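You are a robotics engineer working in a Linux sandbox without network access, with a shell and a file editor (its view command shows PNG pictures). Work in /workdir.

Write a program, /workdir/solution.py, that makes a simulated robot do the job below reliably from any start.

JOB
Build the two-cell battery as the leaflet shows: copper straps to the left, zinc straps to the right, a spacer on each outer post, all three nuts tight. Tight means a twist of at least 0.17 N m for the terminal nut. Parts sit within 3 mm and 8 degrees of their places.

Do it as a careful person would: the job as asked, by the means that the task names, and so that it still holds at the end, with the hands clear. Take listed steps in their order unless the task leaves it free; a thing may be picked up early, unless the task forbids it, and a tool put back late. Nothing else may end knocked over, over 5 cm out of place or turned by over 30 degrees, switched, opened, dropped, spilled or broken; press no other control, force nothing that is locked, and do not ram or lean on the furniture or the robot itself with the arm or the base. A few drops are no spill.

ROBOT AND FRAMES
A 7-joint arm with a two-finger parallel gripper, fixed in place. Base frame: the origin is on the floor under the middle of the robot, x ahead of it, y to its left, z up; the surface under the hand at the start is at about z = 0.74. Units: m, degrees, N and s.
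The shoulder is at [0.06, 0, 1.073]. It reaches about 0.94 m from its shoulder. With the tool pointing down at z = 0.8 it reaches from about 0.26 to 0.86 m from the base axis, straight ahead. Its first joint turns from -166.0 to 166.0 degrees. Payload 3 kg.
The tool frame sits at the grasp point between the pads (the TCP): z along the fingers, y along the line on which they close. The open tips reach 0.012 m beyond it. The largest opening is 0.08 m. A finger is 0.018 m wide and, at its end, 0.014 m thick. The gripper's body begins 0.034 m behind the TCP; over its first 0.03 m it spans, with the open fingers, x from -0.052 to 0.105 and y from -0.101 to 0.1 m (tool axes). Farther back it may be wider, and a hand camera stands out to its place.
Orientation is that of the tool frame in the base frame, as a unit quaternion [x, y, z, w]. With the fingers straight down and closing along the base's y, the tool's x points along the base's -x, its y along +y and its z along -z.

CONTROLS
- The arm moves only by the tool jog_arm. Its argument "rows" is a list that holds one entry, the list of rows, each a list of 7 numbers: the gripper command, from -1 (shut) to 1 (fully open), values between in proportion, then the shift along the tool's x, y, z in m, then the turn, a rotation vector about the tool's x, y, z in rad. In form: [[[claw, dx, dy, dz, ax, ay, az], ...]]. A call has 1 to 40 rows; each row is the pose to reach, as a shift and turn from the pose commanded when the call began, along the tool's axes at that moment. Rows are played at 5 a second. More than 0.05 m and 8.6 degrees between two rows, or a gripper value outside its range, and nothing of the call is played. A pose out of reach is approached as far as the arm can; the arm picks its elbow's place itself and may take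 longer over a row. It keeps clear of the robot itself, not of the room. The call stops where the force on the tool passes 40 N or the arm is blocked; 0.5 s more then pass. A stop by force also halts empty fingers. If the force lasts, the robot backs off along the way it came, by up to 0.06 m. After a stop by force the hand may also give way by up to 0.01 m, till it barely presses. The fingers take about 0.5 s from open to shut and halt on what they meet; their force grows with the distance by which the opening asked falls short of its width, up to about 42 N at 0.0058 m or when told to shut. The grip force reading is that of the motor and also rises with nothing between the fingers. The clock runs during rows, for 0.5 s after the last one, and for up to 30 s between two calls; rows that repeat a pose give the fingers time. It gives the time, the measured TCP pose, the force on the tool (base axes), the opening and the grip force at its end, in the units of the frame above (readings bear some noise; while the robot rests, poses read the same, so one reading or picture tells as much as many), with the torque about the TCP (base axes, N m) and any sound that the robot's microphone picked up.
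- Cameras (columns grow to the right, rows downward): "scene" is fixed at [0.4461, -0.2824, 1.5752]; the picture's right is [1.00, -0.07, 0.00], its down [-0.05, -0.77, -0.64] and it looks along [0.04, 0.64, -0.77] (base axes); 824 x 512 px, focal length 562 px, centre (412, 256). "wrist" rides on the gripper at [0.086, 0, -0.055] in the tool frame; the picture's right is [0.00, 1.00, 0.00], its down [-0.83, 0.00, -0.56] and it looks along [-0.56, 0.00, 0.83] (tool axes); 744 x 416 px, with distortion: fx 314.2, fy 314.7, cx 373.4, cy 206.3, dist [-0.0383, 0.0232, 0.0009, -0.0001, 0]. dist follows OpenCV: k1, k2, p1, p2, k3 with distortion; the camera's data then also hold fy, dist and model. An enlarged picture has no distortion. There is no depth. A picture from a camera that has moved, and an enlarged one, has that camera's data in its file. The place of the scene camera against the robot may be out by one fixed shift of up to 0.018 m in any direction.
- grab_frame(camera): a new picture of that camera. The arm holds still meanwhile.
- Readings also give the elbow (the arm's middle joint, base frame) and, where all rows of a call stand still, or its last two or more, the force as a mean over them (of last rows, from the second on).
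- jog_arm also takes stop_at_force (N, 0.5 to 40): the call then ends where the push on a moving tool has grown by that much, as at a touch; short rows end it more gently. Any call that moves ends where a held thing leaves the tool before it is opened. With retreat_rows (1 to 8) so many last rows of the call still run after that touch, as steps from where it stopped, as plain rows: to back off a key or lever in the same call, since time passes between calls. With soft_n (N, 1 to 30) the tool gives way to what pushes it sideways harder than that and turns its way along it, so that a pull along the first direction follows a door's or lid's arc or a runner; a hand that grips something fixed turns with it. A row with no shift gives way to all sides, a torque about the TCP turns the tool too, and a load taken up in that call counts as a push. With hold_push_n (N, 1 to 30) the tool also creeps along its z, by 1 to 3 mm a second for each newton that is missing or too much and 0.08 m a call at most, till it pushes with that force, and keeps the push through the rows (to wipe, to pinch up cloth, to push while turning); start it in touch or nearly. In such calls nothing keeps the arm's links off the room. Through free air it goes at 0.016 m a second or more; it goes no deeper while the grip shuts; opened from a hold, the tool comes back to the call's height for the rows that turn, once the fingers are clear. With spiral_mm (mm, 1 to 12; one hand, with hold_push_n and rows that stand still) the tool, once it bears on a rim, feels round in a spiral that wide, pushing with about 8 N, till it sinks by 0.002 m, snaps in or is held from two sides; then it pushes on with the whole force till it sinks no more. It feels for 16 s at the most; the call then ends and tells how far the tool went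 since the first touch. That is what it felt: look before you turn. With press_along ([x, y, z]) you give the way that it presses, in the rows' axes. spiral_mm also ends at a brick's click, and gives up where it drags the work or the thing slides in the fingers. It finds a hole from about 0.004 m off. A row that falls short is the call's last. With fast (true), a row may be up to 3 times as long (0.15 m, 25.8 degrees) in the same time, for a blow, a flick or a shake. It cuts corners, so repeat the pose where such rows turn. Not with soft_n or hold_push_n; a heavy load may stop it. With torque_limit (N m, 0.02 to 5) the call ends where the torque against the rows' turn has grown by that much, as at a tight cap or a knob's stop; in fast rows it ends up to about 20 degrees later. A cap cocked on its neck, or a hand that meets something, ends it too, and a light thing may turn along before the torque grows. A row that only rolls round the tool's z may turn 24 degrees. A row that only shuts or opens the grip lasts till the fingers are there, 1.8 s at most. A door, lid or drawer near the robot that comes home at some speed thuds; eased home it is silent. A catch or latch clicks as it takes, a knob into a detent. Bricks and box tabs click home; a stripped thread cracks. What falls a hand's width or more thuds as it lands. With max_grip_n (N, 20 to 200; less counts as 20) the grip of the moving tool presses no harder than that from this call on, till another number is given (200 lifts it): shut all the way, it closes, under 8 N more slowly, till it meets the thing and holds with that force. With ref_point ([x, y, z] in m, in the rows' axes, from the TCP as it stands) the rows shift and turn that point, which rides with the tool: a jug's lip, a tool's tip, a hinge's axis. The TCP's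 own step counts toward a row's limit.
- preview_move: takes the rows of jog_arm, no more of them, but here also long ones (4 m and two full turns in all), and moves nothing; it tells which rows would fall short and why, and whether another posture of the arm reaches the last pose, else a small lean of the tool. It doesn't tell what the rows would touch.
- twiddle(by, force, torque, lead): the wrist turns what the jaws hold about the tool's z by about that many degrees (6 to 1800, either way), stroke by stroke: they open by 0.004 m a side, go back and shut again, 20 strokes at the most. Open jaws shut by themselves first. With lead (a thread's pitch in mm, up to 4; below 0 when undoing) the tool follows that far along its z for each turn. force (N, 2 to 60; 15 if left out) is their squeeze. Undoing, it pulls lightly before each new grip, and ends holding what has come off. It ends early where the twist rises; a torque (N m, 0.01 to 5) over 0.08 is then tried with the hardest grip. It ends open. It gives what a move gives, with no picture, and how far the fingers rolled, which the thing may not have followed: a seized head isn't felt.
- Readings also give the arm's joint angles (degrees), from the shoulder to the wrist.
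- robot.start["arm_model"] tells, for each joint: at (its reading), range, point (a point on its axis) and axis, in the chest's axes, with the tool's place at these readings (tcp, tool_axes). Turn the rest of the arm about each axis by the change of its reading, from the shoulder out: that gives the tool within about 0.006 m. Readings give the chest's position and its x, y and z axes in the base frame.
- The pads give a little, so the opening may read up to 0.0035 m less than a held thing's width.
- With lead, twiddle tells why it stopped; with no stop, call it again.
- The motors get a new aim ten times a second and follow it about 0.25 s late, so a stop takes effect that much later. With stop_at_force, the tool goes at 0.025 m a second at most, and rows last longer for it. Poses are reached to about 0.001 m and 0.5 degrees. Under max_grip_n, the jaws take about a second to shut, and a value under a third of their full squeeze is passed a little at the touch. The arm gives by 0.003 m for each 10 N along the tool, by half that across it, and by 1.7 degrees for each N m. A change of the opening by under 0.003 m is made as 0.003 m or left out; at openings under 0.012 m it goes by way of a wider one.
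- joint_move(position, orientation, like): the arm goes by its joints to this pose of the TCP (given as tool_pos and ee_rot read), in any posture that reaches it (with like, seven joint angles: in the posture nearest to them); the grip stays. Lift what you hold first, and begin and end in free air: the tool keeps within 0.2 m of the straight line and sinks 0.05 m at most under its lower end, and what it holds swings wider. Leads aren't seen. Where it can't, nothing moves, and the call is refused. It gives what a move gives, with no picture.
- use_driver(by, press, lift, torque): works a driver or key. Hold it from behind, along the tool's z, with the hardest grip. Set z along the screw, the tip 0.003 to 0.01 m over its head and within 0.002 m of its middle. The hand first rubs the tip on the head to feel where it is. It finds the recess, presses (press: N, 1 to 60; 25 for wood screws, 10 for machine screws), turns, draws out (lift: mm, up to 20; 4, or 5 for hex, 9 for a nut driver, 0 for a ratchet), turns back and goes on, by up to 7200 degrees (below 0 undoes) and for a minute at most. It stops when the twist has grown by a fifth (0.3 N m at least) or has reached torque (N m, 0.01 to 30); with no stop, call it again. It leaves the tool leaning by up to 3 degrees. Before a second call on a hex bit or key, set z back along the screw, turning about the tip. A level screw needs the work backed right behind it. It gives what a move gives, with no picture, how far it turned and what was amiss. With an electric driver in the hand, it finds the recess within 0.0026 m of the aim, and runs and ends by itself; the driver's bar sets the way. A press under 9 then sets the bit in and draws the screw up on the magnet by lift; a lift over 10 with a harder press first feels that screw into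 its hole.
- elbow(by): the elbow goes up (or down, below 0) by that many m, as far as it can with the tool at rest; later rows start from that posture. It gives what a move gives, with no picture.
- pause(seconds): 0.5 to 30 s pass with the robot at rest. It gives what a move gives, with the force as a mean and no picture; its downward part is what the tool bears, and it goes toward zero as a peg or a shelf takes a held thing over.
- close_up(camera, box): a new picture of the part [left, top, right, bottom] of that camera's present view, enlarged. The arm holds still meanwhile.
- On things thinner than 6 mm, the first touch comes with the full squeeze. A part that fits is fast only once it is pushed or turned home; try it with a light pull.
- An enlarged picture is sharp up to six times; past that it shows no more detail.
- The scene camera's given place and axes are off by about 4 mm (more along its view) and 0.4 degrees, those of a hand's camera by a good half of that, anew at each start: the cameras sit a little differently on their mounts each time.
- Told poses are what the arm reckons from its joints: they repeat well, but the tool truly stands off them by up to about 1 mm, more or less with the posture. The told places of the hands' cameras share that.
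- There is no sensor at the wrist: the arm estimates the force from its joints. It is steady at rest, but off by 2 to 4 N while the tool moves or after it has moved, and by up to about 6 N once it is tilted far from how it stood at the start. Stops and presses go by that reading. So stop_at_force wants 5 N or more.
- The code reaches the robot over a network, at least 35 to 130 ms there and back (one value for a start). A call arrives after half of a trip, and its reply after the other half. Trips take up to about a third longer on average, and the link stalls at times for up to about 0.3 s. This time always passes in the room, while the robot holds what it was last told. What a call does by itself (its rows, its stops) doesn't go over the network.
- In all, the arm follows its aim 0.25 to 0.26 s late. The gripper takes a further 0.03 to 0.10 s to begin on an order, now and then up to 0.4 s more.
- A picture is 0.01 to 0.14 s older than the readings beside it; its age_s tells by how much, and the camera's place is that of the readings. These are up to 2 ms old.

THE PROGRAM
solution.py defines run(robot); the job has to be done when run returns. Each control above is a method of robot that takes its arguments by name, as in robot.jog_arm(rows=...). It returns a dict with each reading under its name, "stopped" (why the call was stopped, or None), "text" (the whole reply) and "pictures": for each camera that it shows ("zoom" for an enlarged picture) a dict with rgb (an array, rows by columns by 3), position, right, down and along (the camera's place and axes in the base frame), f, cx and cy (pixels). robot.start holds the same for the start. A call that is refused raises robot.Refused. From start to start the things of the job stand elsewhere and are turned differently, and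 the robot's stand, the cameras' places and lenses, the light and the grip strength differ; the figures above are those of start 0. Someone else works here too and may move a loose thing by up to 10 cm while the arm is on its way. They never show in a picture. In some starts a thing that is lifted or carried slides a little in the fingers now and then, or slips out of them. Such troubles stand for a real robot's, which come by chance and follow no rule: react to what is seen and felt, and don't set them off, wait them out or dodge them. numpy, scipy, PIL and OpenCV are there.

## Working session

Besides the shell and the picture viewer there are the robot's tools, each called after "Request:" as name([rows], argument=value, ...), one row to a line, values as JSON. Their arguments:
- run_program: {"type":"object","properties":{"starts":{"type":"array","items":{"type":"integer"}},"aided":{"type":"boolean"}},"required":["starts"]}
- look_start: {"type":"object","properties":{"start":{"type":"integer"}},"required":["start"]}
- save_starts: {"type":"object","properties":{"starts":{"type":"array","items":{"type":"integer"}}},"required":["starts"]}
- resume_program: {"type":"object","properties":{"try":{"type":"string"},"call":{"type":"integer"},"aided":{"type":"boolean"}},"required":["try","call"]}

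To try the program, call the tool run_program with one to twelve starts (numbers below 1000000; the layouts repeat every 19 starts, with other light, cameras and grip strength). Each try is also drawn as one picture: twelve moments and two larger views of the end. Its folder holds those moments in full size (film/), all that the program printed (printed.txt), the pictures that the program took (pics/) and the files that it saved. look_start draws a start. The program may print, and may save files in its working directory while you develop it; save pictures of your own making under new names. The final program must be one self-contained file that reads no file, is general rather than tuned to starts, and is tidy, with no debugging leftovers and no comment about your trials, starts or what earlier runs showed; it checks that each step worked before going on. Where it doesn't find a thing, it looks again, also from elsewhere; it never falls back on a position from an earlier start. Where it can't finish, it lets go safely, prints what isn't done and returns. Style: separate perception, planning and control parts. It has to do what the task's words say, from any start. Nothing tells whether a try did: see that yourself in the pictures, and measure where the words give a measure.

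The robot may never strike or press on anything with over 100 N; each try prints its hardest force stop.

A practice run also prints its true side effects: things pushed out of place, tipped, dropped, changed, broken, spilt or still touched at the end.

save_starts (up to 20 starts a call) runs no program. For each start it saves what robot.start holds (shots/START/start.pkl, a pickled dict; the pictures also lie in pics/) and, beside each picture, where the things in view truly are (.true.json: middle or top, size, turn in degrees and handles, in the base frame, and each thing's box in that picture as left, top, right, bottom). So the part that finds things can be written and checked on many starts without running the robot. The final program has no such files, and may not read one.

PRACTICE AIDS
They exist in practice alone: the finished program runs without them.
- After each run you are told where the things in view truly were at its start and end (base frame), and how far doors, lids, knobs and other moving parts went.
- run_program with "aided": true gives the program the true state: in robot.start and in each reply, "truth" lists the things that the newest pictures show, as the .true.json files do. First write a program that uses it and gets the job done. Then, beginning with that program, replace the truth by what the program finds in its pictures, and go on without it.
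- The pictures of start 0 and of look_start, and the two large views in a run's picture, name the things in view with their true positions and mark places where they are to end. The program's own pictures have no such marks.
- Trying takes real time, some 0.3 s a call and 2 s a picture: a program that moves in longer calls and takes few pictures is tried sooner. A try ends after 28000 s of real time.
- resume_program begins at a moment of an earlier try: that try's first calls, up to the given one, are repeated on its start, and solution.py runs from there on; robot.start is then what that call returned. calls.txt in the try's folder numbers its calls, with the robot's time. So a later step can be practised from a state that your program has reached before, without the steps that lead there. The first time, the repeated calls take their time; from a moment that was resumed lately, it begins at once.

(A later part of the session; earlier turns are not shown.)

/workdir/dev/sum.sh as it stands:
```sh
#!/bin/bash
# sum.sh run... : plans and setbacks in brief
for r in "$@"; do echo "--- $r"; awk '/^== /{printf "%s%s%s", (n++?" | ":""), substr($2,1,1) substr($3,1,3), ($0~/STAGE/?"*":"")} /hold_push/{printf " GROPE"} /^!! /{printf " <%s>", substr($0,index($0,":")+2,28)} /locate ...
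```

```bash
cd /workdir; bash dev/sum.sh 034_start179 034_start180 034_start181 034_start182 034_start183 034_start184; grep -vE "^#[0-9]+ (jog|pau)" runs/034_start183/log.txt | cut -c1-260 | head -90
```

```text
--- 034_start179
ljar | rjar | lcop++ | rcop++ | lpor | rpor | lspa | rspa | lzin++ | rzin++ | lnut | mnut | rnut <! The battery is built and i>
--- 034_start180
ljar | rjar | lcop++ | rcop++ | lpor | rpor | lspa | rspa | lzin++ | rzin++ | lnut | mnut | rnut* <the part has turned in the f> | rnut <! The battery is built and i>
--- 034_start181
ljar | rjar | lcop++ | rcop++ | lpor | rpor | lspa | rspa | lzin++ | rzin <the part slipped out of the > | rzin++ | lnut <the part slipped out of the > | lnut | mnut <the part slipped out of the > | mnut | rnut* | rnut <! The battery is built and i>
--- 034_start182
ljar* | ljar | rjar | lcop++ | rcop++ | lpor | rpor | lspa | rspa | lzin++ | rzin++ | lnut | mnut | rnut <! The battery is built and i>
--- 034_start183
ljar | rjar | lcop++ | rcop <the copper sleeve is not whe> | rcop++ | lpor | rpor | lspa | rspa | lzin++ | rzin | rzin | rzin | rzin | rzin <there is no zinc rod that th> <right zinc rod, left nut, mi>
--- 034_start184
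ljar | rjar | lcop++ | rcop++ | lpor | rpor | lspa | rspa | lzin++ | rzin | rzin++ | lnut | mnut | rnut <! The battery is built and i>
#2 look v000 f=311
#4 look v001 f=311
#6 look v002 f=311
#8 look v003 f=311
#10 look v004 f=311
#12 look v005 f=311
#14 look v006 f=311
  search base  q0.60 s3.4 [0.495 0.524 0.737] l0  | q0.59 s3.4 [0.495 0.524 0.737] l0 
#16 look v007 f=311
#18 look v008 f=311
#20 look v009 f=311
  search rod block  q0.63 s3.8 [0.712 0.357 0.74 ] l0 TRUTH d=[1.4 1.5 0.1] tilt 0 | q0.63 s3.8 [0.712 0.357 0.74 ] l0 TRUTH d=[1.4 1.5 0.1] tilt 0
  search parts board  q0.62 s4.0 [0.361 0.484 0.74 ] l0 TRUTH d=[0.4 0.2 0.3] tilt 0 | q0.56 s4.0 [0.362 0.484 0.741] l0 TRUTH d=[0.6 0.1 0.6] tilt 0
  search copper sleeve  q0.73 s3.5 [0.52  0.614 0.74 ] l0 TRUTH d=[0.5 0.2 0.2] tilt 0 dyaw 0.1 | q0.70 s3.5 [0.285 0.809 0.741] l0 TRUTH d=[-1.4 -1.1 1.0] tilt 0 dyaw -0.1 | q0.48 s3.4 [0.285 0.81  0.74 ] l0 TRUTH d=[-3.6 -34.6 0.1] tilt 0 dyaw 178.0
  search porous pot  q0.80 s4.0 [0.628 0.552 0.74 ] l0 TRUTH d=[1.8 1.5 0.8] tilt 0 | q0.81 s1.5 [0.667 0.147 0.74 ] l0 TRUTH d=[2.0 0.6 0.2] tilt 0
  search zinc rod  
  search nut  q0.72 s3.4 [0.324 0.406 0.74 ] l0 TRUTH d=[1.6 -0.6 0.4] tilt 0 | q0.72 s3.4 [0.324 0.406 0.74 ] l0 TRUTH d=[1.6 -0.6 0.4] tilt 0 | q0.72 s3.4 [0.324 0.406 0.74 ] l0 TRUTH d=[1.5 -0.6 0.4] tilt 0 | q0.68 s3.5 [0.475 0.335 0.74 ] l0 TRUTH d=[1.6 0
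  search spacer  q0.73 s4.0 [0.396 0.447 0.757] l0 TRUTH d=[0.8 0.5 0.7] tilt 0 | q0.73 s4.0 [0.396 0.447 0.757] l0 TRUTH d=[0.8 0.5 0.7] tilt 0 | q0.70 s4.0 [0.429 0.409 0.757] l0 TRUTH d=[1.3 0.4 0.7] tilt 0 | q0.57 s2.1 [0.531 0.428 0.749] l29 TRUTH d=[103.
  search jar  q0.67 s4.0 [0.322 0.673 0.74 ] l0 TRUTH d=[0.1 -1.5 0.3] tilt 0 | q0.64 s2.8 [0.143 0.679 0.741] l0 TRUTH d=[-0.1 -0.3 1.3] tilt 0
#22 look v010 f=311
#24 look v011 f=311
#26 look v012 f=311
#28 look v013 f=311
#30 look v014 f=311
#32 look v015 f=311
  locate rod block q0.64 s2.56 moved [-2.4 -0.5 -0.3] rot [-0.   0.  -0.2] lean 0.0 TRUTH d=[-1.0 1.0 -0.2] tilt 0
  locate parts board q0.68 s2.94 moved [-1.2 -0.4 -0.8] rot [-0.   0.1 -0.2] lean 0.1 
  locate copper sleeve q0.68 s2.21 moved [-1.0 0.8 -0.9] rot [-0.1 -0.1  0.6] lean 0.0 TRUTH d=[-0.3 1.0 -0.7] tilt 0 dyaw 0.6
  locate copper sleeve q0.76 s2.11 moved [-0.6 0.0 -0.8] rot [-0.1  0.2 -0. ] lean 0.1 TRUTH d=[-1.9 -1.0 0.1] tilt 0 dyaw -0.1
  locate porous pot q0.72 s3.67 moved [-2.2 -0.1 -0.7] rot [-0.1  0.1  0. ] lean 0.2 TRUTH d=[-0.4 1.4 0.1] tilt 0
  locate porous pot q0.76 s2.00 moved [-0.6 -1.7 1.7] rot [-0.1  0.   0. ] lean 0.1 TRUTH d=[1.4 -1.1 1.9] tilt 0
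  locate nut q0.76 s1.73 moved [-1.5 -1.3 -1.1] rot [-0.  0.  0.] lean 0.0 TRUTH d=[0.1 -1.9 -0.7] tilt 0
  locate nut q0.78 s1.92 moved [-1.6 -1.4 0.9] rot [ 0. -0.  0.] lean 0.0 TRUTH d=[0.1 -1.0 0.7] tilt 0
  locate nut q0.75 s2.61 moved [-0.8 -0.9 -0.5] rot [-0.  0.  0.] lean 0.0 TRUTH d=[-0.4 -1.3 -0.8] tilt 0
  locate spacer q0.74 s2.97 moved [-1.7 -0.8 -0.9] rot [-0. -0.  0.] lean 0.0 TRUTH d=[-1.0 -0.2 -0.3] tilt 0
  locate spacer q0.74 s2.97 moved [-1.7 -0.8 -0.9] rot [-0. -0. -0.] lean 0.0 TRUTH d=[-0.3 -0.3 -0.2] tilt 0
  locate jar q0.69 s2.84 moved [-1.0 1.9 -0.7] rot [0.  0.1 0. ] lean 0.1 TRUTH d=[-0.9 0.4 -0.4] tilt 0
  locate jar q0.60 s2.83 moved [-0.6 -0.4 -0.8] rot [-0.   0.1 -0. ] lean 0.1 TRUTH d=[-0.7 -0.7 0.4] tilt 0
  search zinc rod anyhow q0.61 s0.6 [0.551 0.767 0.747] l74 TRUTH d=[-148.2 354.0 -12.2] tilt 0 dyaw -179.0 | q0.63 s0.6 [0.551 0.767 0.748] l76 TRUTH d=[-131.6 354.0 -36.3] tilt 0 dyaw 84.8 | q0.67 s0.7 [0.591 0.728 0.747] l90 TRUTH d=[-88.8 318.3 -49.3] tilt
#34 look v016 f=837
  locate zinc rod q0.22 s0.92 moved [0.1 -2.1 -1.3] rot [-1.4 -2.3  3.7] lean 76.0 TRUTH d=[-148.1 351.9 -13.1] tilt 0 dyaw -163.8
== left jar direct cost 2.0 depth 0.0180 off 0.0000 tilt 0/0 roll 52/-69 r 0.68 at [0.142 0.678 0.74 ]  [real 290 cpu 72 s 360 MB]
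#36 look v017 f=648
  locate jar q0.82 s1.00 moved [1.0 1.7 -0.9] rot [ 0.1 -0.1  0. ] lean 0.1 TRUTH d=[0.2 1.0 -0.4] tilt 0
#42 look v018 f=468
  locate_held jar q0.71 s0.79 moved [-2.1 -0.2 0.1] rot [0.1 0.1 0. ] lean 0.3 TRUTH d=[0.5 -1.0 -0.1] tilt 1
#50 look v019 f=648
  locate jar q0.80 s0.80 moved [-0.3 0.4 0.2] rot [ 0.   0.1 -0. ] lean 0.0 TRUTH d=[0.0 -0.4 0.2] tilt 0
  SITS left jar [0.1 0.4 0.2] lean 0.1 yaw 0.0
  SITS left jar [0.1 0.4 0.2] lean 0.1 yaw 0.0
== right jar direct cost 1.8 depth 0.0180 off 0.0000 tilt 0/0 roll 36/59 r 0.72 at [0.321 0.675 0.74 ]  [real 350 cpu 76 s 360 MB]
#52 look v020 f=650
  locate jar q0.78 s1.00 moved [1.4 0.1 -0.1] rot [ 0.1 -0.1  0. ] lean 0.0 TRUTH d=[0.5 0.5 -0.5] tilt 0
#57 look v021 f=468
  locate_held jar q0.76 s0.78 moved [-0.4 0.8 0.8] rot [0.4 0.3 0.1] lean 0.6 TRUTH d=[-0.0 0.1 -0.2] tilt 0
#67 look v022 f=649
  locate jar q0.85 s0.78 moved [0.2 -0.8 0.0] rot [-0.  0. -0.] lean 0.1 TRUTH d=[0.7 0.2 -0.0] tilt 0
  SITS right jar [-0.5 -0.7 0.0] lean 0.0 yaw 0.0
  SITS right jar [-0.5 -0.7 0.0] lean 0.0 yaw 0.0
== left copper sleeve direct cost 4.0 depth 0.0105 off 0.0060 tilt 0/0 roll 36/-84 r 0.77 at [0.519 0.615 0.739]  [real 415 cpu 86 s 360 MB]
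#69 look v023 f=622
  locate copper sleeve q0.85 s0.84 moved [1.2 -1.0 0.7] rot [ 0.   0.1 -0.1] lean 0.0 TRUTH d=[1.0 -0.0 -0.0] tilt 0 dyaw 0.5
#74 look v024 f=496
  locate_held copper sleeve q0.80 s0.68 moved [-1.4 0.2 -0.0] rot [ 0.  -0.2  0.2] lean 0.3 TRUTH d=[-0.3 -0.6 0.3] tilt 0 dyaw 0.7
#77 look v025 f=481
  locate_held copper sleeve q0.74 s0.65 moved [0.2 0.1 0.1] rot [-0.   0.1 -0. ] lean 0.2 TRUTH d=[0.2 -1.0 0.1] tilt 0 dyaw 0.2
  fit_shape post q0.73 s0.52 moved [-0.2 -0.7 -0.0] rot [ 0.  0. -0.] lean 0.1 
#80 look v026 f=494
  locate_held copper sleeve q0.76 s0.65 moved [0.1 -0.1 -0.2] rot [-0.2  0.  -0. ] lean 0.2 TRUTH d=[0.1 -0.7 0.7] tilt 0 dyaw 0.6
#82 look v027 f=494
  locate_held copper sleeve q0.73 s0.63 moved [-0.1 0.2 -0.1] rot [-0. -0. -0.] lean 0.2 TRUTH d=[-0.2 -0.5 0.3] tilt 0 dyaw 0.6
#87 look v028 f=618
  locate copper sleeve q0.77 s0.75 moved [-0.1 -0.4 0.4] rot [-0.2 -0.1  0. ] lean 0.1 TRUTH d=[-0.1 -1.1 0.4] tilt 0 dyaw 0.5
  SITS left copper sleeve [-0.1 0.3 0.4] lean 0.2 yaw 0.0
  SITS left copper sleeve [-0.1 0.3 0.4] lean 0.2 yaw 0.0
== right copper sleeve direct cost 7.2 depth 0.0116 off 0.0063 tilt 10/10 roll 177/-105 r 0.83 at [0.284 0.809 0.74 ]  [real 479 cpu 92 s 360 MB]
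#91 look v029 f=570
  locate copper sleeve q0.06 s0.87 moved [-0.8 -1.7 -0.1] rot [ 0.1 -0.1  0.3] lean 0.0 TRUTH d=[-1.8 51.2 -0.0] tilt 0 dyaw 1.2
!! right copper sleeve: the copper sleeve is not where it should be
#96 look v030 f=311
#98 look v031 f=311
  locate rod block q0.00 s0.00 moved [0.0 0.0 0.2] rot [-0.  0.  0.] lean 0.0 
  locate parts board q0.78 s0.04 moved [1.9 -0.1 0.4] rot [-0.1 -0.1 -0.6] lean 0.0 
  locate porous pot q0.00 s0.00 moved [0.0 0.0 0.4] rot [ 0.1 -0.1 -0. ] lean 0.0 TRUTH d=[-0.4 1.4 0.5] tilt 0
  locate porous pot q0.00 s0.00 moved [0.0 0.0 -1.4] rot [ 0.  0. -0.] lean 0.0 TRUTH d=[1.4 -1.1 0.5] tilt 0
  locate nut q0.00 s0.00 moved [0.0 0.0 0.7] rot [0. 0. 0.] lean 0.0 TRUTH d=[0.1 -1.9 0.0] tilt 0
  locate nut q0.00 s0.00 moved [0.0 0.0 -0.7] rot [-0. -0. -0.] lean 0.0 TRUTH d=[0.1 -1.0 0.0] tilt 0
  locate nut q0.00 s0.00 moved [0.0 0.0 0.8] rot [0. 0. 0.] lean 0.0 TRUTH d=[-0.4 -1.3 0.0] tilt 0
  locate spacer q0.00 s0.00 moved [0.0 0.0 0.0] rot [-0. -0.  0.] lean 0.0 TRUTH d=[-1.0 -0.2 -0.3] tilt 0
  locate spacer q0.00 s0.00 moved [0.0 0.0 0.0] rot [-0. -0. -0.] lean 0.0 TRUTH d=[-0.3 -0.3 -0.2] tilt 0
```

```bash
cd /workdir; grep -vE "^#[0-9]+ (jog|pau)" runs/034_start183/log.txt | cut -c1-220 | sed -n '90,220p'
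```

```text
  locate spacer q0.00 s0.00 moved [0.0 0.0 0.0] rot [-0. -0. -0.] lean 0.0 TRUTH d=[-0.3 -0.3 -0.2] tilt 0
  locate zinc rod q0.40 s0.49 moved [-0.2 0.5 -3.1] rot [-1.3 -0.7  0. ] lean 88.5 TRUTH d=[-88.7 318.8 -51.6] tilt 0 dyaw 90.4
  locate zinc rod q0.00 s0.00 moved [0.0 0.0 0.6] rot [-5.6 -6.2 -0. ] lean 0.0 TRUTH d=[-18.5 629.8 0.5] tilt 0 dyaw 70.3
  search copper sleeve anyhow q0.79 s1.9 [0.285 0.756 0.74 ] l0 TRUTH d=[-0.1 0.1 -0.3] tilt 0 dyaw 0.8
== right copper sleeve direct cost 2.6 depth 0.0130 off 0.0000 tilt 0/0 roll 193/-91 r 0.79 at [0.285 0.756 0.74 ]  [real 515 cpu 103 s 393 MB]
#101 look v032 f=638
  locate copper sleeve q0.85 s0.80 moved [-0.8 -1.0 -0.1] rot [-0.1  0.2  0. ] lean 0.2 TRUTH d=[-0.9 -0.9 -0.4] tilt 0 dyaw 0.8
#108 look v033 f=494
  locate_held copper sleeve q0.81 s0.68 moved [-1.1 0.1 0.5] rot [-0.3 -0.  -0.2] lean 0.5 TRUTH d=[0.3 -0.6 -0.3] tilt 1 dyaw 0.2
#112 look v034 f=486
  locate_held copper sleeve q0.74 s0.64 moved [-0.1 0.4 -0.0] rot [-0.2 -0.1 -0. ] lean 0.1 TRUTH d=[-0.5 -0.8 -0.3] tilt 0 dyaw 0.2
  fit_shape post q0.77 s0.50 moved [-1.1 -1.2 0.0] rot [ 0.  0. -0.] lean 0.1 
#115 look v035 f=491
  locate_held copper sleeve q0.74 s0.62 moved [0.3 -0.3 -0.1] rot [ 0.2 -0.   0. ] lean 0.5 TRUTH d=[-0.1 -0.5 0.6] tilt 1 dyaw 0.8
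#117 look v036 f=491
  locate_held copper sleeve q0.70 s0.59 moved [0.5 0.2 0.1] rot [0.1 0.  0. ] lean 0.5 TRUTH d=[0.2 -0.3 0.1] tilt 1 dyaw 0.7
#122 look v037 f=629
  locate copper sleeve q0.74 s0.71 moved [-0.9 -1.5 0.0] rot [-0.1 -0.  -0.3] lean 0.0 TRUTH d=[-0.6 -1.3 -0.0] tilt 0 dyaw 0.1
  SITS right copper sleeve [-0.4 1.7 0.0] lean 0.1 yaw -0.3
  SITS right copper sleeve [-0.4 1.7 0.0] lean 0.1 yaw -0.3
== left porous pot direct cost 1.5 depth 0.0105 off 0.0000 tilt 0/0 roll -14/81 r 0.79 at [0.626 0.552 0.74 ]  [real 590 cpu 112 s 393 MB]
#124 look v038 f=777
  locate porous pot q0.87 s1.00 moved [1.6 -1.7 0.9] rot [ 0.2 -0.3 -0. ] lean 0.2 TRUTH d=[1.2 -0.3 1.0] tilt 0
  locate porous pot q0.91 s0.85 moved [-0.0 -0.0 -1.4] rot [-0.  0.  0.] lean 179.8 TRUTH d=[1.2 -0.3 -0.4] tilt 0
#129 look v039 f=535
  locate_held porous pot q0.78 s0.78 moved [-0.5 0.9 -0.4] rot [-0.5  0.2  0.2] lean 0.5 TRUTH d=[-0.4 0.7 0.1] tilt 0
#136 look v040 f=773
  locate porous pot q0.81 s0.81 moved [-0.3 -0.8 0.3] rot [-0.1 -0.1  0. ] lean 0.1 TRUTH d=[0.0 0.5 0.7] tilt 0
  locate porous pot q0.90 s0.52 moved [0.2 -0.2 -1.2] rot [-0.2 -0.2  0. ] lean 179.8 TRUTH d=[0.3 0.2 -0.4] tilt 0
  SITS left porous pot [-0.7 -0.3 0.3] lean 0.1 yaw 0.0
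  SITS left porous pot [-0.7 -0.3 0.3] lean 0.1 yaw 0.0
== right porous pot direct cost 2.1 depth 0.0105 off 0.0000 tilt 0/0 roll -43/89 r 0.62 at [0.666 0.145 0.741]  [real 637 cpu 116 s 393 MB]
#139 look v041 f=774
  locate porous pot q0.86 s1.00 moved [-1.1 -0.0 -1.0] rot [ 0.  -0.1 -0. ] lean 0.2 TRUTH d=[0.3 -1.1 0.8] tilt 0
  locate porous pot q0.87 s0.85 moved [-0.0 0.0 -1.3] rot [0. 0. 0.] lean 179.8 TRUTH d=[0.3 -1.1 -0.5] tilt 0
#145 look v042 f=535
  locate_held porous pot q0.75 s0.80 moved [-1.4 1.4 -1.0] rot [ 0.4  0.3 -0.1] lean 0.1 TRUTH d=[0.2 0.2 0.5] tilt 0
#154 look v043 f=774
  locate porous pot q0.81 s0.81 moved [-0.0 -0.0 0.5] rot [-0.1 -0.   0. ] lean 0.1 TRUTH d=[0.5 0.0 1.0] tilt 0
  locate porous pot q0.89 s0.52 moved [0.0 -0.0 -1.3] rot [ 0.  -0.1  0. ] lean 180.0 TRUTH d=[0.6 -0.0 -0.4] tilt 0
  SITS right porous pot [0.0 0.1 0.5] lean 0.1 yaw 0.0
  SITS right porous pot [0.0 0.1 0.5] lean 0.1 yaw 0.0
== left spacer direct cost 1.9 depth 0.0055 off 0.0000 tilt 0/0 roll -3/47 r 0.55 at [0.428 0.409 0.756]  [real 687 cpu 120 s 393 MB]
#156 look v044 f=1647
  locate spacer q0.85 s0.99 moved [0.7 0.4 0.2] rot [-0. -0. -0.] lean 0.0 TRUTH d=[0.4 0.0 -0.0] tilt 0
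#161 look v045 f=1446
  locate_held spacer q0.81 s0.76 moved [-0.0 0.1 0.7] rot [ 1.6  2.3 -1.5] lean 2.9 TRUTH d=[0.2 0.4 -0.2] tilt 3
#165 look v046 f=979
  locate_held spacer q0.85 s0.77 moved [-0.1 0.4 -0.1] rot [ 0.3  0.  -0.1] lean 0.2 TRUTH d=[0.5 0.2 0.2] tilt 0
  fit_shape post q0.72 s0.36 moved [0.4 0.4 0.3] rot [ 0. -0. -0.] lean 0.1 
#172 look v047 f=1657
  locate spacer q0.90 s0.75 moved [0.5 0.5 -0.1] rot [-0.  -0.1  0. ] lean 0.0 TRUTH d=[0.2 -0.2 -0.1] tilt 0
  SITS left spacer [0.0 0.7 -0.1] lean 0.1 yaw 0.0
  SITS left spacer [0.0 0.7 -0.1] lean 0.1 yaw 0.0
== right spacer direct cost 1.9 depth 0.0055 off 0.0000 tilt 0/0 roll -8/49 r 0.56 at [0.394 0.446 0.756]  [real 727 cpu 123 s 393 MB]
#174 look v048 f=1647
  locate spacer q0.86 s0.99 moved [1.3 0.5 0.4] rot [ 0. -0. -0.] lean 0.0 TRUTH d=[0.4 0.3 0.1] tilt 0
#179 look v049 f=1446
  locate_held spacer q0.81 s0.76 moved [-0.2 -0.5 0.8] rot [ 1.3  1.6 -0.4] lean 2.1 TRUTH d=[-0.0 -0.4 -0.2] tilt 2
#183 look v050 f=955
  locate_held spacer q0.80 s0.76 moved [0.1 -0.1 -0.4] rot [0.2 0.2 0.1] lean 0.4 TRUTH d=[0.5 -0.6 -0.4] tilt 1
  fit_shape post q0.72 s0.48 moved [-0.8 -0.4 -0.4] rot [-0. -0. -0.] lean 0.1 
#189 look v051 f=1652
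  locate spacer q0.84 s0.76 moved [-0.4 0.1 -0.1] rot [-0.  -0.1 -0. ] lean 0.0 TRUTH d=[0.8 0.1 -0.2] tilt 0
  SITS right spacer [-0.3 -0.2 -0.1] lean 0.1 yaw 0.0
  SITS right spacer [-0.3 -0.2 -0.1] lean 0.1 yaw 0.0
#191 look v052 f=1108
  locate zinc rod q0.37 s0.54 moved [-0.7 0.1 2.0] rot [-1.6 -1.1  0.8] lean 88.2 TRUTH d=[-89.0 318.4 -46.1] tilt 0 dyaw 90.0
#193 look v053 f=311
#195 look v054 f=311
#197 look v055 f=311
#199 look v056 f=311
#201 look v057 f=311
#203 look v058 f=311
  locate rod block q0.63 s3.66 moved [1.4 0.2 0.4] rot [-0.1 -0.  -0.3] lean 0.1 TRUTH d=[0.4 1.2 0.2] tilt 0
  locate parts board q0.62 s2.98 moved [1.2 1.4 -0.1] rot [-0.1 -0.   0.3] lean 0.1 TRUTH d=[0.5 1.2 -0.6] tilt 0
  locate nut q0.66 s2.59 moved [-0.0 2.0 0.8] rot [0.  0.1 0. ] lean 0.0 TRUTH d=[0.1 0.1 0.1] tilt 0
  locate nut q0.64 s2.59 moved [0.5 1.5 -1.4] rot [-0.  0. -0.] lean 0.0 TRUTH d=[0.6 0.5 -0.7] tilt 0
  locate nut q0.61 s2.60 moved [0.6 1.8 0.2] rot [ 0. -0. -0.] lean 0.0 TRUTH d=[0.2 0.5 -0.6] tilt 0
  locate zinc rod q0.39 s0.50 moved [-1.0 4.4 -1.6] rot [ 1.8 -0.4  0. ] lean 9.4 TRUTH d=[-19.7 634.2 -4.3] tilt 0 dyaw 70.6
  search zinc rod anyhow q0.60 s2.9 [0.675 0.357 0.744] l0 TRUTH d=[0.1 1.5 -0.4] tilt 0 dyaw -0.7 | q0.60 s2.9 [0.675 0.357 0.744] l0 TRUTH d=[0.1 1.5 -0.4] tilt 0 dyaw -0.6 | q0.60 s2.9 [0.713 0.393 0.743] l0 TRUTH d=[
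#205 look v059 f=1078
  locate zinc rod q0.85 s0.84 moved [0.1 -2.2 0.8] rot [-0.1  0.2  0.6] lean 0.2 TRUTH d=[0.4 -0.5 0.3] tilt 0 dyaw -0.1
== left zinc rod direct cost 0.2 depth 0.0180 off 0.0000 tilt 0/0 roll 104/81 r 0.71 at [0.675 0.355 0.745]  [real 839 cpu 159 s 393 MB]
#207 look v060 f=626
  locate zinc rod q0.85 s0.84 moved [-0.2 0.4 0.2] rot [ 0.  -0.1  0.1] lean 0.1 TRUTH d=[0.2 -0.2 0.5] tilt 0 dyaw -0.0
#212 look v061 f=469
  locate_held zinc rod q0.85 s0.67 moved [-0.9 1.1 0.7] rot [-0.2  0.5  0.1] lean 0.5 TRUTH d=[-0.3 1.3 -0.5] tilt 0 dyaw 0.7
#215 look v062 f=445
  locate_held zinc rod q0.85 s0.63 moved [0.4 -0.7 -0.3] rot [ 0.1 -0.4  0.1] lean 0.4 TRUTH d=[-0.1 0.5 -0.3] tilt 1 dyaw 0.6
  fit_shape post q0.78 s0.21 moved [-0.2 0.1 0.1] rot [ 0. -0. -0.] lean 0.1 
#217 look v063 f=470
  locate_held zinc rod q0.84 s0.63 moved [-0.3 0.2 -0.1] rot [-0.  0.  0.] lean 0.3 TRUTH d=[0.0 0.6 -0.5] tilt 0 dyaw 0.7
#219 look v064 f=470
  locate_held zinc rod q0.85 s0.62 moved [0.2 0.0 0.0] rot [-0.1 -0.1  0. ] lean 0.4 TRUTH d=[0.5 0.0 0.2] tilt 0 dyaw 0.2
#224 look v065 f=627
  locate zinc rod q0.84 s0.73 moved [0.3 0.2 0.1] rot [ 0.  -0.1 -0. ] lean 0.1 TRUTH d=[0.2 0.2 -0.4] tilt 1 dyaw 0.4
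  SITS left zinc rod [0.2 0.4 0.1] lean 0.1 yaw -0.0
  SITS left zinc rod [0.2 0.4 0.1] lean 0.1 yaw -0.0
== right zinc rod PUSH [0.681 0.994 0.745] lean 8
== right zinc rod PUSH [0.681 0.994 0.745] lean 8
== right zinc rod PUSH [0.681 0.994 0.745] lean 8
== right zinc rod PUSH [0.681 0.994 0.745] lean 8
== right zinc rod PUSH [0.681 0.994 0.745] lean 8
!! Stopped: there is no zinc rod that the hand can get at
!! Not done: right zinc rod, left nut, middle nut, right nut
END real 962 cpu 215 s 393 MB
```

```bash
cd /workdir; for r in runs/034_start*; do echo $r; grep -E "search zinc" $r/log.txt | cut -c1-330; done; cat dev/src/35_search.py
```

```text
runs/034_start179
  search zinc rod  
  search zinc rod anyhow q0.77 s1.8 [0.709 0.245 0.745] l0 TRUTH d=[-1.3 1.4 0.7] tilt 0 dyaw -0.1 | q0.77 s1.8 [0.709 0.245 0.745] l0 TRUTH d=[-1.3 1.4 0.7] tilt 0 dyaw -0.1 | q0.72 s1.7 [0.761 0.252 0.745] l0 TRUTH d=[-1.7 1.3 0.3] tilt 0 dyaw -0.4 | q0.72 s1.7 [0.761 0.252 0.745] l0 TRUTH d=[-1.7 1.3 0.4] tilt 0 dyaw -0.4
runs/034_start180
  search zinc rod  
  search zinc rod anyhow q0.82 s1.0 [0.797 0.312 0.745] l0 TRUTH d=[-0.6 1.3 0.9] tilt 0 dyaw 0.5 | q0.82 s1.0 [0.797 0.312 0.744] l0 TRUTH d=[-0.8 1.3 -0.1] tilt 0 dyaw 0.4 | q0.76 s1.8 [0.76  0.275 0.745] l0 TRUTH d=[-0.1 1.3 0.9] tilt 0 dyaw 0.0 | q0.71 s1.0 [0.82  0.292 0.748] l17 TRUTH d=[0.4 0.8 1.7] tilt 0 dyaw 1.5 | q0.6
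runs/034_start181
  search zinc rod  q0.74 s3.2 [0.699 0.169 0.745] l0 TRUTH d=[-0.1 -0.8 0.5] tilt 0 dyaw -0.2 | q0.70 s3.1 [0.733 0.207 0.745] l0 TRUTH d=[-0.3 -1.2 0.3] tilt 0 dyaw -0.0
  search zinc rod anyhow q0.78 s1.7 [0.698 0.169 0.745] l0 TRUTH d=[-0.6 -0.8 0.9] tilt 0 dyaw 0.1 | q0.78 s1.7 [0.698 0.169 0.745] l0 TRUTH d=[-0.6 -0.8 0.9] tilt 0 dyaw 0.1 | q0.60 s0.6 [0.697 0.17  0.851] l159 TRUTH d=[-11.1 15.2 2.2] tilt 0 dyaw -156.7 | q0.53 s0.7 [0.519 0.252 0.759] l0 TRUTH d=[66.9 -78.2 -1.7] tilt 1 dyaw
runs/034_start182
  search zinc rod  
  search zinc rod anyhow q0.77 s1.9 [0.676 0.367 0.746] l0 TRUTH d=[-1.9 -0.6 1.0] tilt 0 dyaw -0.9 | q0.77 s1.9 [0.676 0.367 0.746] l0 TRUTH d=[-1.9 -0.6 1.0] tilt 0 dyaw -0.9 | q0.76 s1.9 [0.689 0.417 0.745] l0 TRUTH d=[-1.7 -0.3 0.9] tilt 0 dyaw -1.0 | q0.76 s1.9 [0.689 0.417 0.745] l0 TRUTH d=[-1.7 -0.3 0.9] tilt 0 dyaw -1.0
runs/034_start183
  search zinc rod  
  search zinc rod anyhow q0.61 s0.6 [0.551 0.767 0.747] l74 TRUTH d=[-148.2 354.0 -12.2] tilt 0 dyaw -179.0 | q0.63 s0.6 [0.551 0.767 0.748] l76 TRUTH d=[-131.6 354.0 -36.3] tilt 0 dyaw 84.8 | q0.67 s0.7 [0.591 0.728 0.747] l90 TRUTH d=[-88.8 318.3 -49.3] tilt 0 dyaw 91.1 | q0.68 s0.7 [0.666 0.653 0.748] l90 TRUTH d=[-100.8 330.
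  search zinc rod anyhow q0.60 s2.9 [0.675 0.357 0.744] l0 TRUTH d=[0.1 1.5 -0.4] tilt 0 dyaw -0.7 | q0.60 s2.9 [0.675 0.357 0.744] l0 TRUTH d=[0.1 1.5 -0.4] tilt 0 dyaw -0.6 | q0.60 s2.9 [0.713 0.393 0.743] l0 TRUTH d=[1.1 1.4 -1.2] tilt 0 dyaw 0.1 | q0.60 s0.8 [0.623 0.695 0.75 ] l92 TRUTH d=[-144.0 371.9 -49.2] tilt 0 dyaw 91
runs/034_start184
  search zinc rod  
  search zinc rod anyhow q0.76 s1.9 [0.614 0.301 0.745] l0 TRUTH d=[-0.4 0.1 0.7] tilt 0 dyaw -0.1 | q0.75 s1.9 [0.614 0.301 0.745] l0 TRUTH d=[-0.4 0.1 0.7] tilt 0 dyaw -0.1 | q0.75 s0.6 [0.445 0.67  0.749] l89 TRUTH d=[-173.0 295.8 -28.3] tilt 0 dyaw 70.7 | q0.75 s0.6 [0.445 0.67  0.749] l89 TRUTH d=[-167.3 295.8 -46.0] tilt 0
  search zinc rod anyhow q0.77 s0.8 [0.446 0.67  0.748] l88 TRUTH d=[88.4 233.6 -62.6] tilt 1 dyaw 85.9 | q0.75 s0.8 [0.515 0.591 0.751] l92 TRUTH d=[73.5 245.1 -64.5] tilt 1 dyaw 85.7 | q0.73 s0.7 [0.497 0.586 0.787] l113 TRUTH d=[67.4 238.1 -46.4] tilt 1 dyaw 75.9 | q0.72 s0.6 [0.479 0.633 0.749] l76 TRUTH d=[101.7 194.6 -28.7
  search zinc rod anyhow q0.51 s0.5 [0.471 0.641 0.745] l76 TRUTH d=[103.8 204.6 -38.7] tilt 1 dyaw 98.6
  search zinc rod anyhow q0.70 s1.8 [0.639 0.347 0.745] l0 TRUTH d=[-0.5 -0.0 0.8] tilt 0 dyaw 0.1
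# ======================================================================================
# Perception: finding the table and the things on it
# ======================================================================================

def blue_pixels(view):
    blueness = cv2.GaussianBlur(view.tint[..., 1] - view.tint[..., 0], (0, 0), 2.0)
    return (blueness > np.percentile(blueness, 90) - 0.11) & np.isinf(view.cover)


def find_table(views):
    """The rectangle round the blue table top, as an empty scene. None if there is none."""
    cell = 0.005
    ticks = np.arange(-1.3, 1.3, cell)
    floor = grid(ticks, ticks, [TABLE_Z])
    blue = np.zeros(len(floor), bool)
    for view in views:
        uv, depth = view.project(floor)
        index, shown = view.cells(uv, depth)
        blue |= shown & (depth > 0.05) & blue_pixels(view).ravel()[index]
    mask = cv2.morphologyEx(blue.reshape(len(ticks), -1).astype(np.uint8), cv2.MORPH_OPEN,
                            np.ones((3, 3), np.uint8))
    count, labels, stats, _ = cv2.connectedComponentsWithStats(
        cv2.dilate(mask, np.ones((19, 19), np.uint8)))
    if count < 2:
        return None
    top = floor[((labels == 1 + stats[1:, cv2.CC_STAT_AREA].argmax()) & (mask > 0)).ravel()]
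    middle, size, angle = cv2.minAreaRect(top[:, :2].astype(np.float32))
    middle = np.r_[middle, 0.0]
    quarters = round((bearing(middle) - angle) / 90.0)
    size, angle = np.roll(size, quarters) + cell, angle + 90.0 * quarters
    return Scene(pose(middle - heading(angle) * size[0] / 2, turn(UP, angle)), size)


def in_pieces(function, poses, size=2000):
    return np.concatenate([function(poses[k:k + size]) for k in range(0, len(poses), size)])


def colour_match(cores, poses, views):
    """For a stack of poses: how much the views show each material at its points."""
    total, weight = np.zeros(len(poses)), np.zeros(len(poses))
    for view in views:
        relative = (invert(view.pose) @ poses).astype(np.float32)
        for material in [material for material in cores if material in TINTS]:
            index, shown = view.cells(*view.pixels(apply(relative, cores[material])))
            total += (view.likeness(material).ravel()[index] * shown).mean(axis=1)
            weight += shown.mean(axis=1)
    return total / 255 / (weight + 0.3)


def edge_match(shape, poses, views, tolerance, most=60):
    """For a stack of poses: how well the views show the shape's edges near there."""
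    edges = shape.coarse_edges[::1 + len(shape.coarse_edges) // most].astype(np.float32)
    total, weight = np.zeros(len(poses)), np.zeros(len(poses))
    for view in views:
        uv, depth = view.project(apply(poses, shape.middle))
        margin = view.f * shape.size / depth
        near = (np.abs(uv - view.centre) < view.centre.max() + margin[:, None]).all(axis=1)
        if not near.any():
            continue
        relative = (invert(view.pose) @ poses[near]).astype(np.float32)
        eye = -np.einsum("nji,nj->ni", relative[:, :3, :3], relative[:, :3, 3])
        facing = np.any([eye @ edges[:, k].T > (edges[:, k] * edges[:, 0]).sum(axis=1)
                         for k in (2, 3)], axis=0)
        sides = shape.body.outline(eye, 6 * shape.step).astype(np.float32)
        points = np.concatenate([apply(relative, edges[:, 0]), apply(relative, sides)], axis=1)
        tangents = np.concatenate([edges[:, 1], np.tile(np.float32(UP), (sides.shape[1], 1))])
        t = tangents @ np.swapaxes(relative[:, :3, :3], 1, 2)
        du, dv = (t[..., k] * points[..., 2] - t[..., 2] * points[..., k] for k in (0, 1))
        direction = np.rint(np.arctan2(du, -dv) * (DIRECTIONS / np.pi)).astype(int) % DIRECTIONS
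        index, shown = view.cells(*view.pixels(points))
        facing = np.hstack([facing, np.ones(sides.shape[:2], bool)])
        spread = tolerance * view.f / np.median(depth[near])
        found = view.edge_map(2 if spread < 3.2 else 5)[direction, index]
        count = np.maximum(facing.sum(axis=1), 1)
        total[near] += (found * (shown & facing)).sum(axis=1) / count
        weight[near] += (shown & facing).sum(axis=1) / count
    return total / 255 / (weight + 0.5)


def clashes(shape, poses, scene):
    """Which poses would put the shape's body inside a thing that is already known."""
    core = shape.cores[shape.body.material]
    inside = np.zeros((len(poses), len(core)), bool)
    for other, place in scene.besides():
        near = np.linalg.norm(apply(poses, shape.middle) - apply(place, other.middle),
                              axis=1) < shape.size + other.size
        nests = getattr(other.body, "bore", 0.0) > getattr(shape.body, "radius", 1.0)
        if near.any() and not nests:
            inside[near] |= other.distance(apply(invert(place) @ poses[near], core)) < 0.0005
    return inside.mean(axis=1) > 0.45


def distinct(shape, poses, scores, count, apart):
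    """Indices of the best poses that differ by some distance, two at most for one place."""
    marks = [shape.middle, 2 * shape.middle] + ([] if shape.round else [shape.size * EX])
    marks, chosen, scores = apply(poses, np.array(marks)), [], scores.copy()
    while len(chosen) < count and scores.max() > 0:
        chosen.append(scores.argmax())
        gaps = np.linalg.norm(marks - marks[chosen[-1]], axis=2)
        same_place = gaps[:, 0] < apart
        scores[same_place if same_place[chosen].sum() > 1 else gaps.max(axis=1) < apart] = 0
    return chosen


def colour_at(piece, points, views):
    """How much the views show the piece's material round each of the points."""
    total, seen = np.zeros(len(points)), np.full(len(points), 0.3)
    share = 0.6 if piece.material in TINTS else 1.3
    breadth = share * np.median(np.ptp(piece.hull(0.01), axis=0))
    for view in views:
        uv, depth = view.project(points)
        index, shown = view.cells(uv, depth)
        if shown.any():
            blur = 1 + int(breadth * view.f / np.median(depth[shown]))
            total += cv2.blur(view.likeness(piece.material), (blur, blur)).ravel()[index] * shown
            seen += shown
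    return total / 255 / seen


def turned_any_way(shape, stance, tolerance):
    turns = np.arange(0.0, 360.0, np.degrees(min(1.6 * tolerance / shape.size, 0.8)))
    return turn(UP, [0.0] if shape.round and abs(stance[2, 2]) > 0.99 else turns) @ stance


def resting_poses(shape, stances, spots, views, tolerance):
    """Batches of poses of a shape that rests in one of the stances, on likely spots."""
    most = (300000 if shape is JAR else 100000) // len(stances)
    for stance, mark in itertools.product(stances, [shape.pieces[k] for k in shape.marks]):
        rotations = turned_any_way(shape, stance, tolerance)
        places = spots - UP * ((shape.hull - mark.middle) @ stance[2]).min()
        likely = colour_at(mark, places, views)
        best = np.argsort(-likely)[:most // len(rotations)]
        places = places[best[likely[best] > (0.08 if mark.material in TINTS else 0.0)]]
        for first in range(0, len(places), 1000):
            batch = places[first:first + 1000, None] - rotations @ mark.middle
            yield pose(batch, rotations).reshape(-1, 4, 4)


def nested_poses(shape, scene, tolerance):
    """Batches of poses of a part that has come to rest in a jar, and may lean there."""
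    ticks = steps(-0.012, 0.012, 1.4 * tolerance)
    feet = grid(ticks, ticks, [JAR.body.floor + 0.003])
    feet = feet[span(feet, 0.0) < JAR.body.bore - shape.body.radius]
    rolls = turn(UP, [0.0] if shape.round else np.arange(0.0, 360.0, 60.0))
    for jar, stance in itertools.product(scene.all(JAR), [np.eye(3), *turn(EY, 7.0) @ rolls]):
        rotations = turned_any_way(shape, stance, tolerance)
        yield pose(jar.pose[:3, 3] + feet[:, None], rotations).reshape(-1, 4, 4)


def guesses(shape, batches, views, scene, tolerance, count):
    """The most likely of some batches of rough poses."""
    def first_look(T):
        if shape is JAR:
            return edge_match(shape, T, views, tolerance, most=24)
        return colour_match(shape.cores, T, views)

    poses, scores = np.zeros((0, 4, 4)), np.zeros(0)
    for more in batches:
        poses, scores = np.r_[poses, more], np.r_[scores, in_pieces(first_look, more)]
        best = np.argsort(-scores)[:15000]
        poses, scores = poses[best], scores[best]
    poses = poses[~clashes(shape, poses, scene)][:5000]
    if not len(poses):
        return []
    scores = in_pieces(lambda T: edge_match(shape, T, views, tolerance, most=100)
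                       * (0.3 + colour_match(shape.cores, T, views)), poses)
    return poses[distinct(shape, poses, scores, count, 0.5 * shape.size)]


def find_leaflet(views, scene):
    """The leaflet faces the robot and leans back. Its white margin borders on the table."""
    half, stance = LEAFLET.body.high[1], turn(EY, LEAFLET_LEAN)
    across, up = np.linspace(-half + 0.01, half - 0.01, 8), np.linspace(0.02, 0.14, 3)
    margin = np.r_[grid([0.0], across, [0.007]), grid([0.0], [0.007 - half, half - 0.007], up)]
    border = np.r_[grid([0.0], across, [-0.012]),
                   grid([0.0], [-0.012 - half, half + 0.012], [0.02])]
    depth, play = scene.table_size / [1, 2] - [0.0, half]
    places = grid(np.arange(0.2, depth, 0.008), np.arange(-play, play, 0.008), [TABLE_Z])
    poses = scene.table @ pose(places[:, None], turn(UP, np.arange(-30.0, 31.0, 2.0)) @ stance)
    poses = poses.reshape(-1, 4, 4)
    scores = in_pieces(lambda T: colour_match({"paper": margin}, T, views)
                       * colour_match({"table": border}, T, views), poses)
    if scores.max() < 0.2:
        return None
    return Thing(LEAFLET, poses[scores.argmax()])


def upright(T, pivot):
    """The pose stood upright by the least turn about a point of the thing."""
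    axis = unit(np.cross(T[:3, 2], UP))
    R = turn(axis, lean(T)) @ T[:3, :3]
    return pose(apply(T, pivot) - R @ pivot, R)


def end_for_end(shape, T):
    return T @ pose(2 * shape.middle, turn(EX, 180.0))


def best_views(shape, T, views, count):
    """The views that show the most of a thing, and largest."""
    def worth(view):
        uv, depth = view.project(apply(T, shape.hull[::7]))
        return view.cells(uv, depth)[1].mean() ** 2 * view.f / np.median(depth)
    return sorted(views, key=worth, reverse=True)[:count]


def locate(shape, guess, views, others, error=0.003):
    """Refines a rough pose. A thing counts as level unless a leaning pose fits clearly better."""
    views = best_views(shape, guess, views, 4)
    yaw = np.degrees(error / shape.size) if not shape.round else 0.01
    level = Fit(guess)
    if lean(guess) < 30:
        standing, floor = upright(guess, shape.middle), TABLE_Z + SOCKET_FLOOR * (shape is ROD)
        if standing[2, 3] < floor + 0.004:
            standing = at_height(standing, floor)
        level = fit_shape(shape, standing, views, (error, error, 0.0005, 0.1, 0.1, yaw), 3 * error,
                          others=others)
        if shape not in PARTS:
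            return level
    tilt = np.degrees(min(error / shape.size, 0.2))
    free = fit_shape(shape, guess, views, (error, error, 0.003, tilt, tilt, tilt), 3 * error,
                     others=others)
    sunk = max(TABLE_Z - 0.001 - apply(free.pose, shape.hull)[:, 2].min(), 0.0)
    return free if free.quality > level.quality + 0.05 + 30.0 * sunk else level


def shows_end(shape, T, view):
    """Whether a view shows the face at one end of a part, at more than a grazing angle."""
    eye = apply(invert(T), view.eye) - shape.middle
    return abs(eye[2]) - shape.middle[2] > 0.07 * np.linalg.norm(eye)


def right_way_up(shape, fit, views, others, bias=1.0):
    """Turns a fit end for end, if the views speak for that more than bias times as much."""
    flipped = locate(shape, end_for_end(shape, fit.pose), views, others)
    return flipped if flipped.evidence > bias * max(fit.evidence, 20.0) else fit


def locate_held(shape, tool, hold, view, others):
    """Refines a part's pose in the fingers. It can slide and turn, but only along the pads."""
    fits = []
    for shift, angle, afresh in ((0.002, 4.0, True), (0.005, 12.0, True), (0.002, 12.0, False)):
        guess = tool @ hold if afresh else fits[-1].pose
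        slack = (shift, 0.0005, 1.3 * shift, 0.7, angle, 1.5 * angle)
        fits.append(fit_shape(shape, guess, [view], slack, 4 * shift, tool[:3, :3], others,
                              pivot=invert(hold)[:3, 3]))
        if fits[-1].quality > 0.62:
            break
    return max(fits, key=lambda fit: fit.quality)


def locate_post(post, view, others):
    """How far a post shows off its place, across the line of sight."""
    tip = apply(post, STUD_TOP * UP)
    sight = unit(tip - view.eye)
    level = unit(np.cross(UP, sight))
    frame = np.column_stack([level, np.cross(sight, level), sight])
    fit = fit_shape(POST, post, [view], (0.001, 0.001, 1e-5, 0.01, 0.01, 0.01), 0.003, frame,
                    others, pivot=STUD_TOP * UP)
    return apply(fit.pose, STUD_TOP * UP) - tip if fit.quality > FAIR else np.zeros(3)


def lying_stances(shape, tilt=90.0):
    """The two ways for a part to lie on its side; a lug then rests on the table too."""
    if shape.round:
        return turn(EY, [tilt, -tilt])
    roll = np.degrees(np.arccos((shape.body.radius - shape.lug.radius) / STRAP_REACH))
    return turn(EY, tilt) @ turn(UP, [roll, -roll])


def fallen_stances(shape):
    """How a part may come to rest in the open after a fall."""
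    if shape.round:
        return turn(EY, {SPACER: [0.0], NUT: [0.0, 25.0, 90.0, 180.0]}.get(shape, [0, 90, 180]))
    rolls = turn(UP, np.arange(0.0, 360.0, 45.0))
    return np.concatenate([turn(EY, [0.0, 150.0, 180.0]), lying_stances(shape),
                           turn(EY, 90.0) @ rolls])


def leaning_stances(shape):
    """How a part may come to rest against another thing."""
    if shape.round:
        tilts = np.array([20.0, 40.0, 58.0, 75.0])
        return turn(EY, tilts if shape is SPACER else np.r_[tilts, 180.0 - tilts])
    rolls = turn(UP, np.arange(0.0, 360.0, 45.0))
    return np.concatenate([turn(EY, tilt) @ rolls for tilt in (30.0, 60.0, 75.0, 115.0, 150.0)])


def table_spots(scene, step):
    """Points on the table's top, but for those under the leaflet."""
    depth, half = scene.table_size / [1, 2]
    spots = apply(scene.table, grid(steps(0.0, depth, step), steps(-half, half, step), [TABLE_Z]))
    leaflet = Ground(replace(scene, things=scene.all(LEAFLET)), walls=TABLE_Z)
    return spots[leaflet.height(spots, 2) < TABLE_Z + 0.002]


def search(shape, views, scene, near=None, anyhow=False, count=5):
    """Fits of the shape to the views, the best first. Near is a point and a radius."""
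    tolerance = 0.003 if shape in PARTS else 0.007
    spots = table_spots(scene, 1.4 * tolerance)
    if near:
        spots = spots[span(spots, near[0]) < near[1]]
    supports = Ground(scene, [t for t in scene.things if t.shape not in (BASE, BOARD, BLOCK)])
    raised = np.column_stack([spots[:, :2], supports.height(spots, 2 if shape is ROD else 0)])
    anywhere = np.r_[spots, raised[np.abs(raised[:, 2] - TABLE_Z - 0.025) < 0.02]]
    usual = {NUT: anywhere, SPACER: anywhere, ROD: spots + SOCKET_FLOOR * UP}.get(shape, spots)
    chances = [(turn(EY, [0.0, 25.0, 90.0] if shape is NUT else [0.0]), usual)]
    if anyhow and shape in PARTS:
        views = [unexplained_edges(view, scene) if shape is JAR
                 else unexplained_colours(view, scene, shape.cores) for view in views]
        gaps = [other.distance(apply(invert(T), anywhere)) for other, T in scene.besides()]
        chances += [(fallen_stances(shape), anywhere),
                    (leaning_stances(shape), anywhere[np.min(gaps, axis=0) < 1.3 * shape.size])]
    kinds = [resting_poses(shape, *chance, views, tolerance) for chance in chances]
    if anyhow and shape in (SLEEVE, POT, ROD):
        kinds.append(nested_poses(shape, scene, tolerance))
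    rough = [T for kind in kinds for T in guesses(shape, kind, views, scene, tolerance, count)]
    fits = [locate(shape, T, views, scene.besides(), tolerance) for T in rough]
    fits = [right_way_up(shape, fit, views, scene.besides())
            if shape in (JAR, POT, NUT) and lean(fit.pose) > 30.0 else fit
            for fit in fits if fit.quality > FAIR and fit.seen > 0.5]
    return sorted(fits, key=lambda fit: -fit.quality * (
        1.0 + colour_match(shape.cores, fit.pose[None], views)[0]))
```

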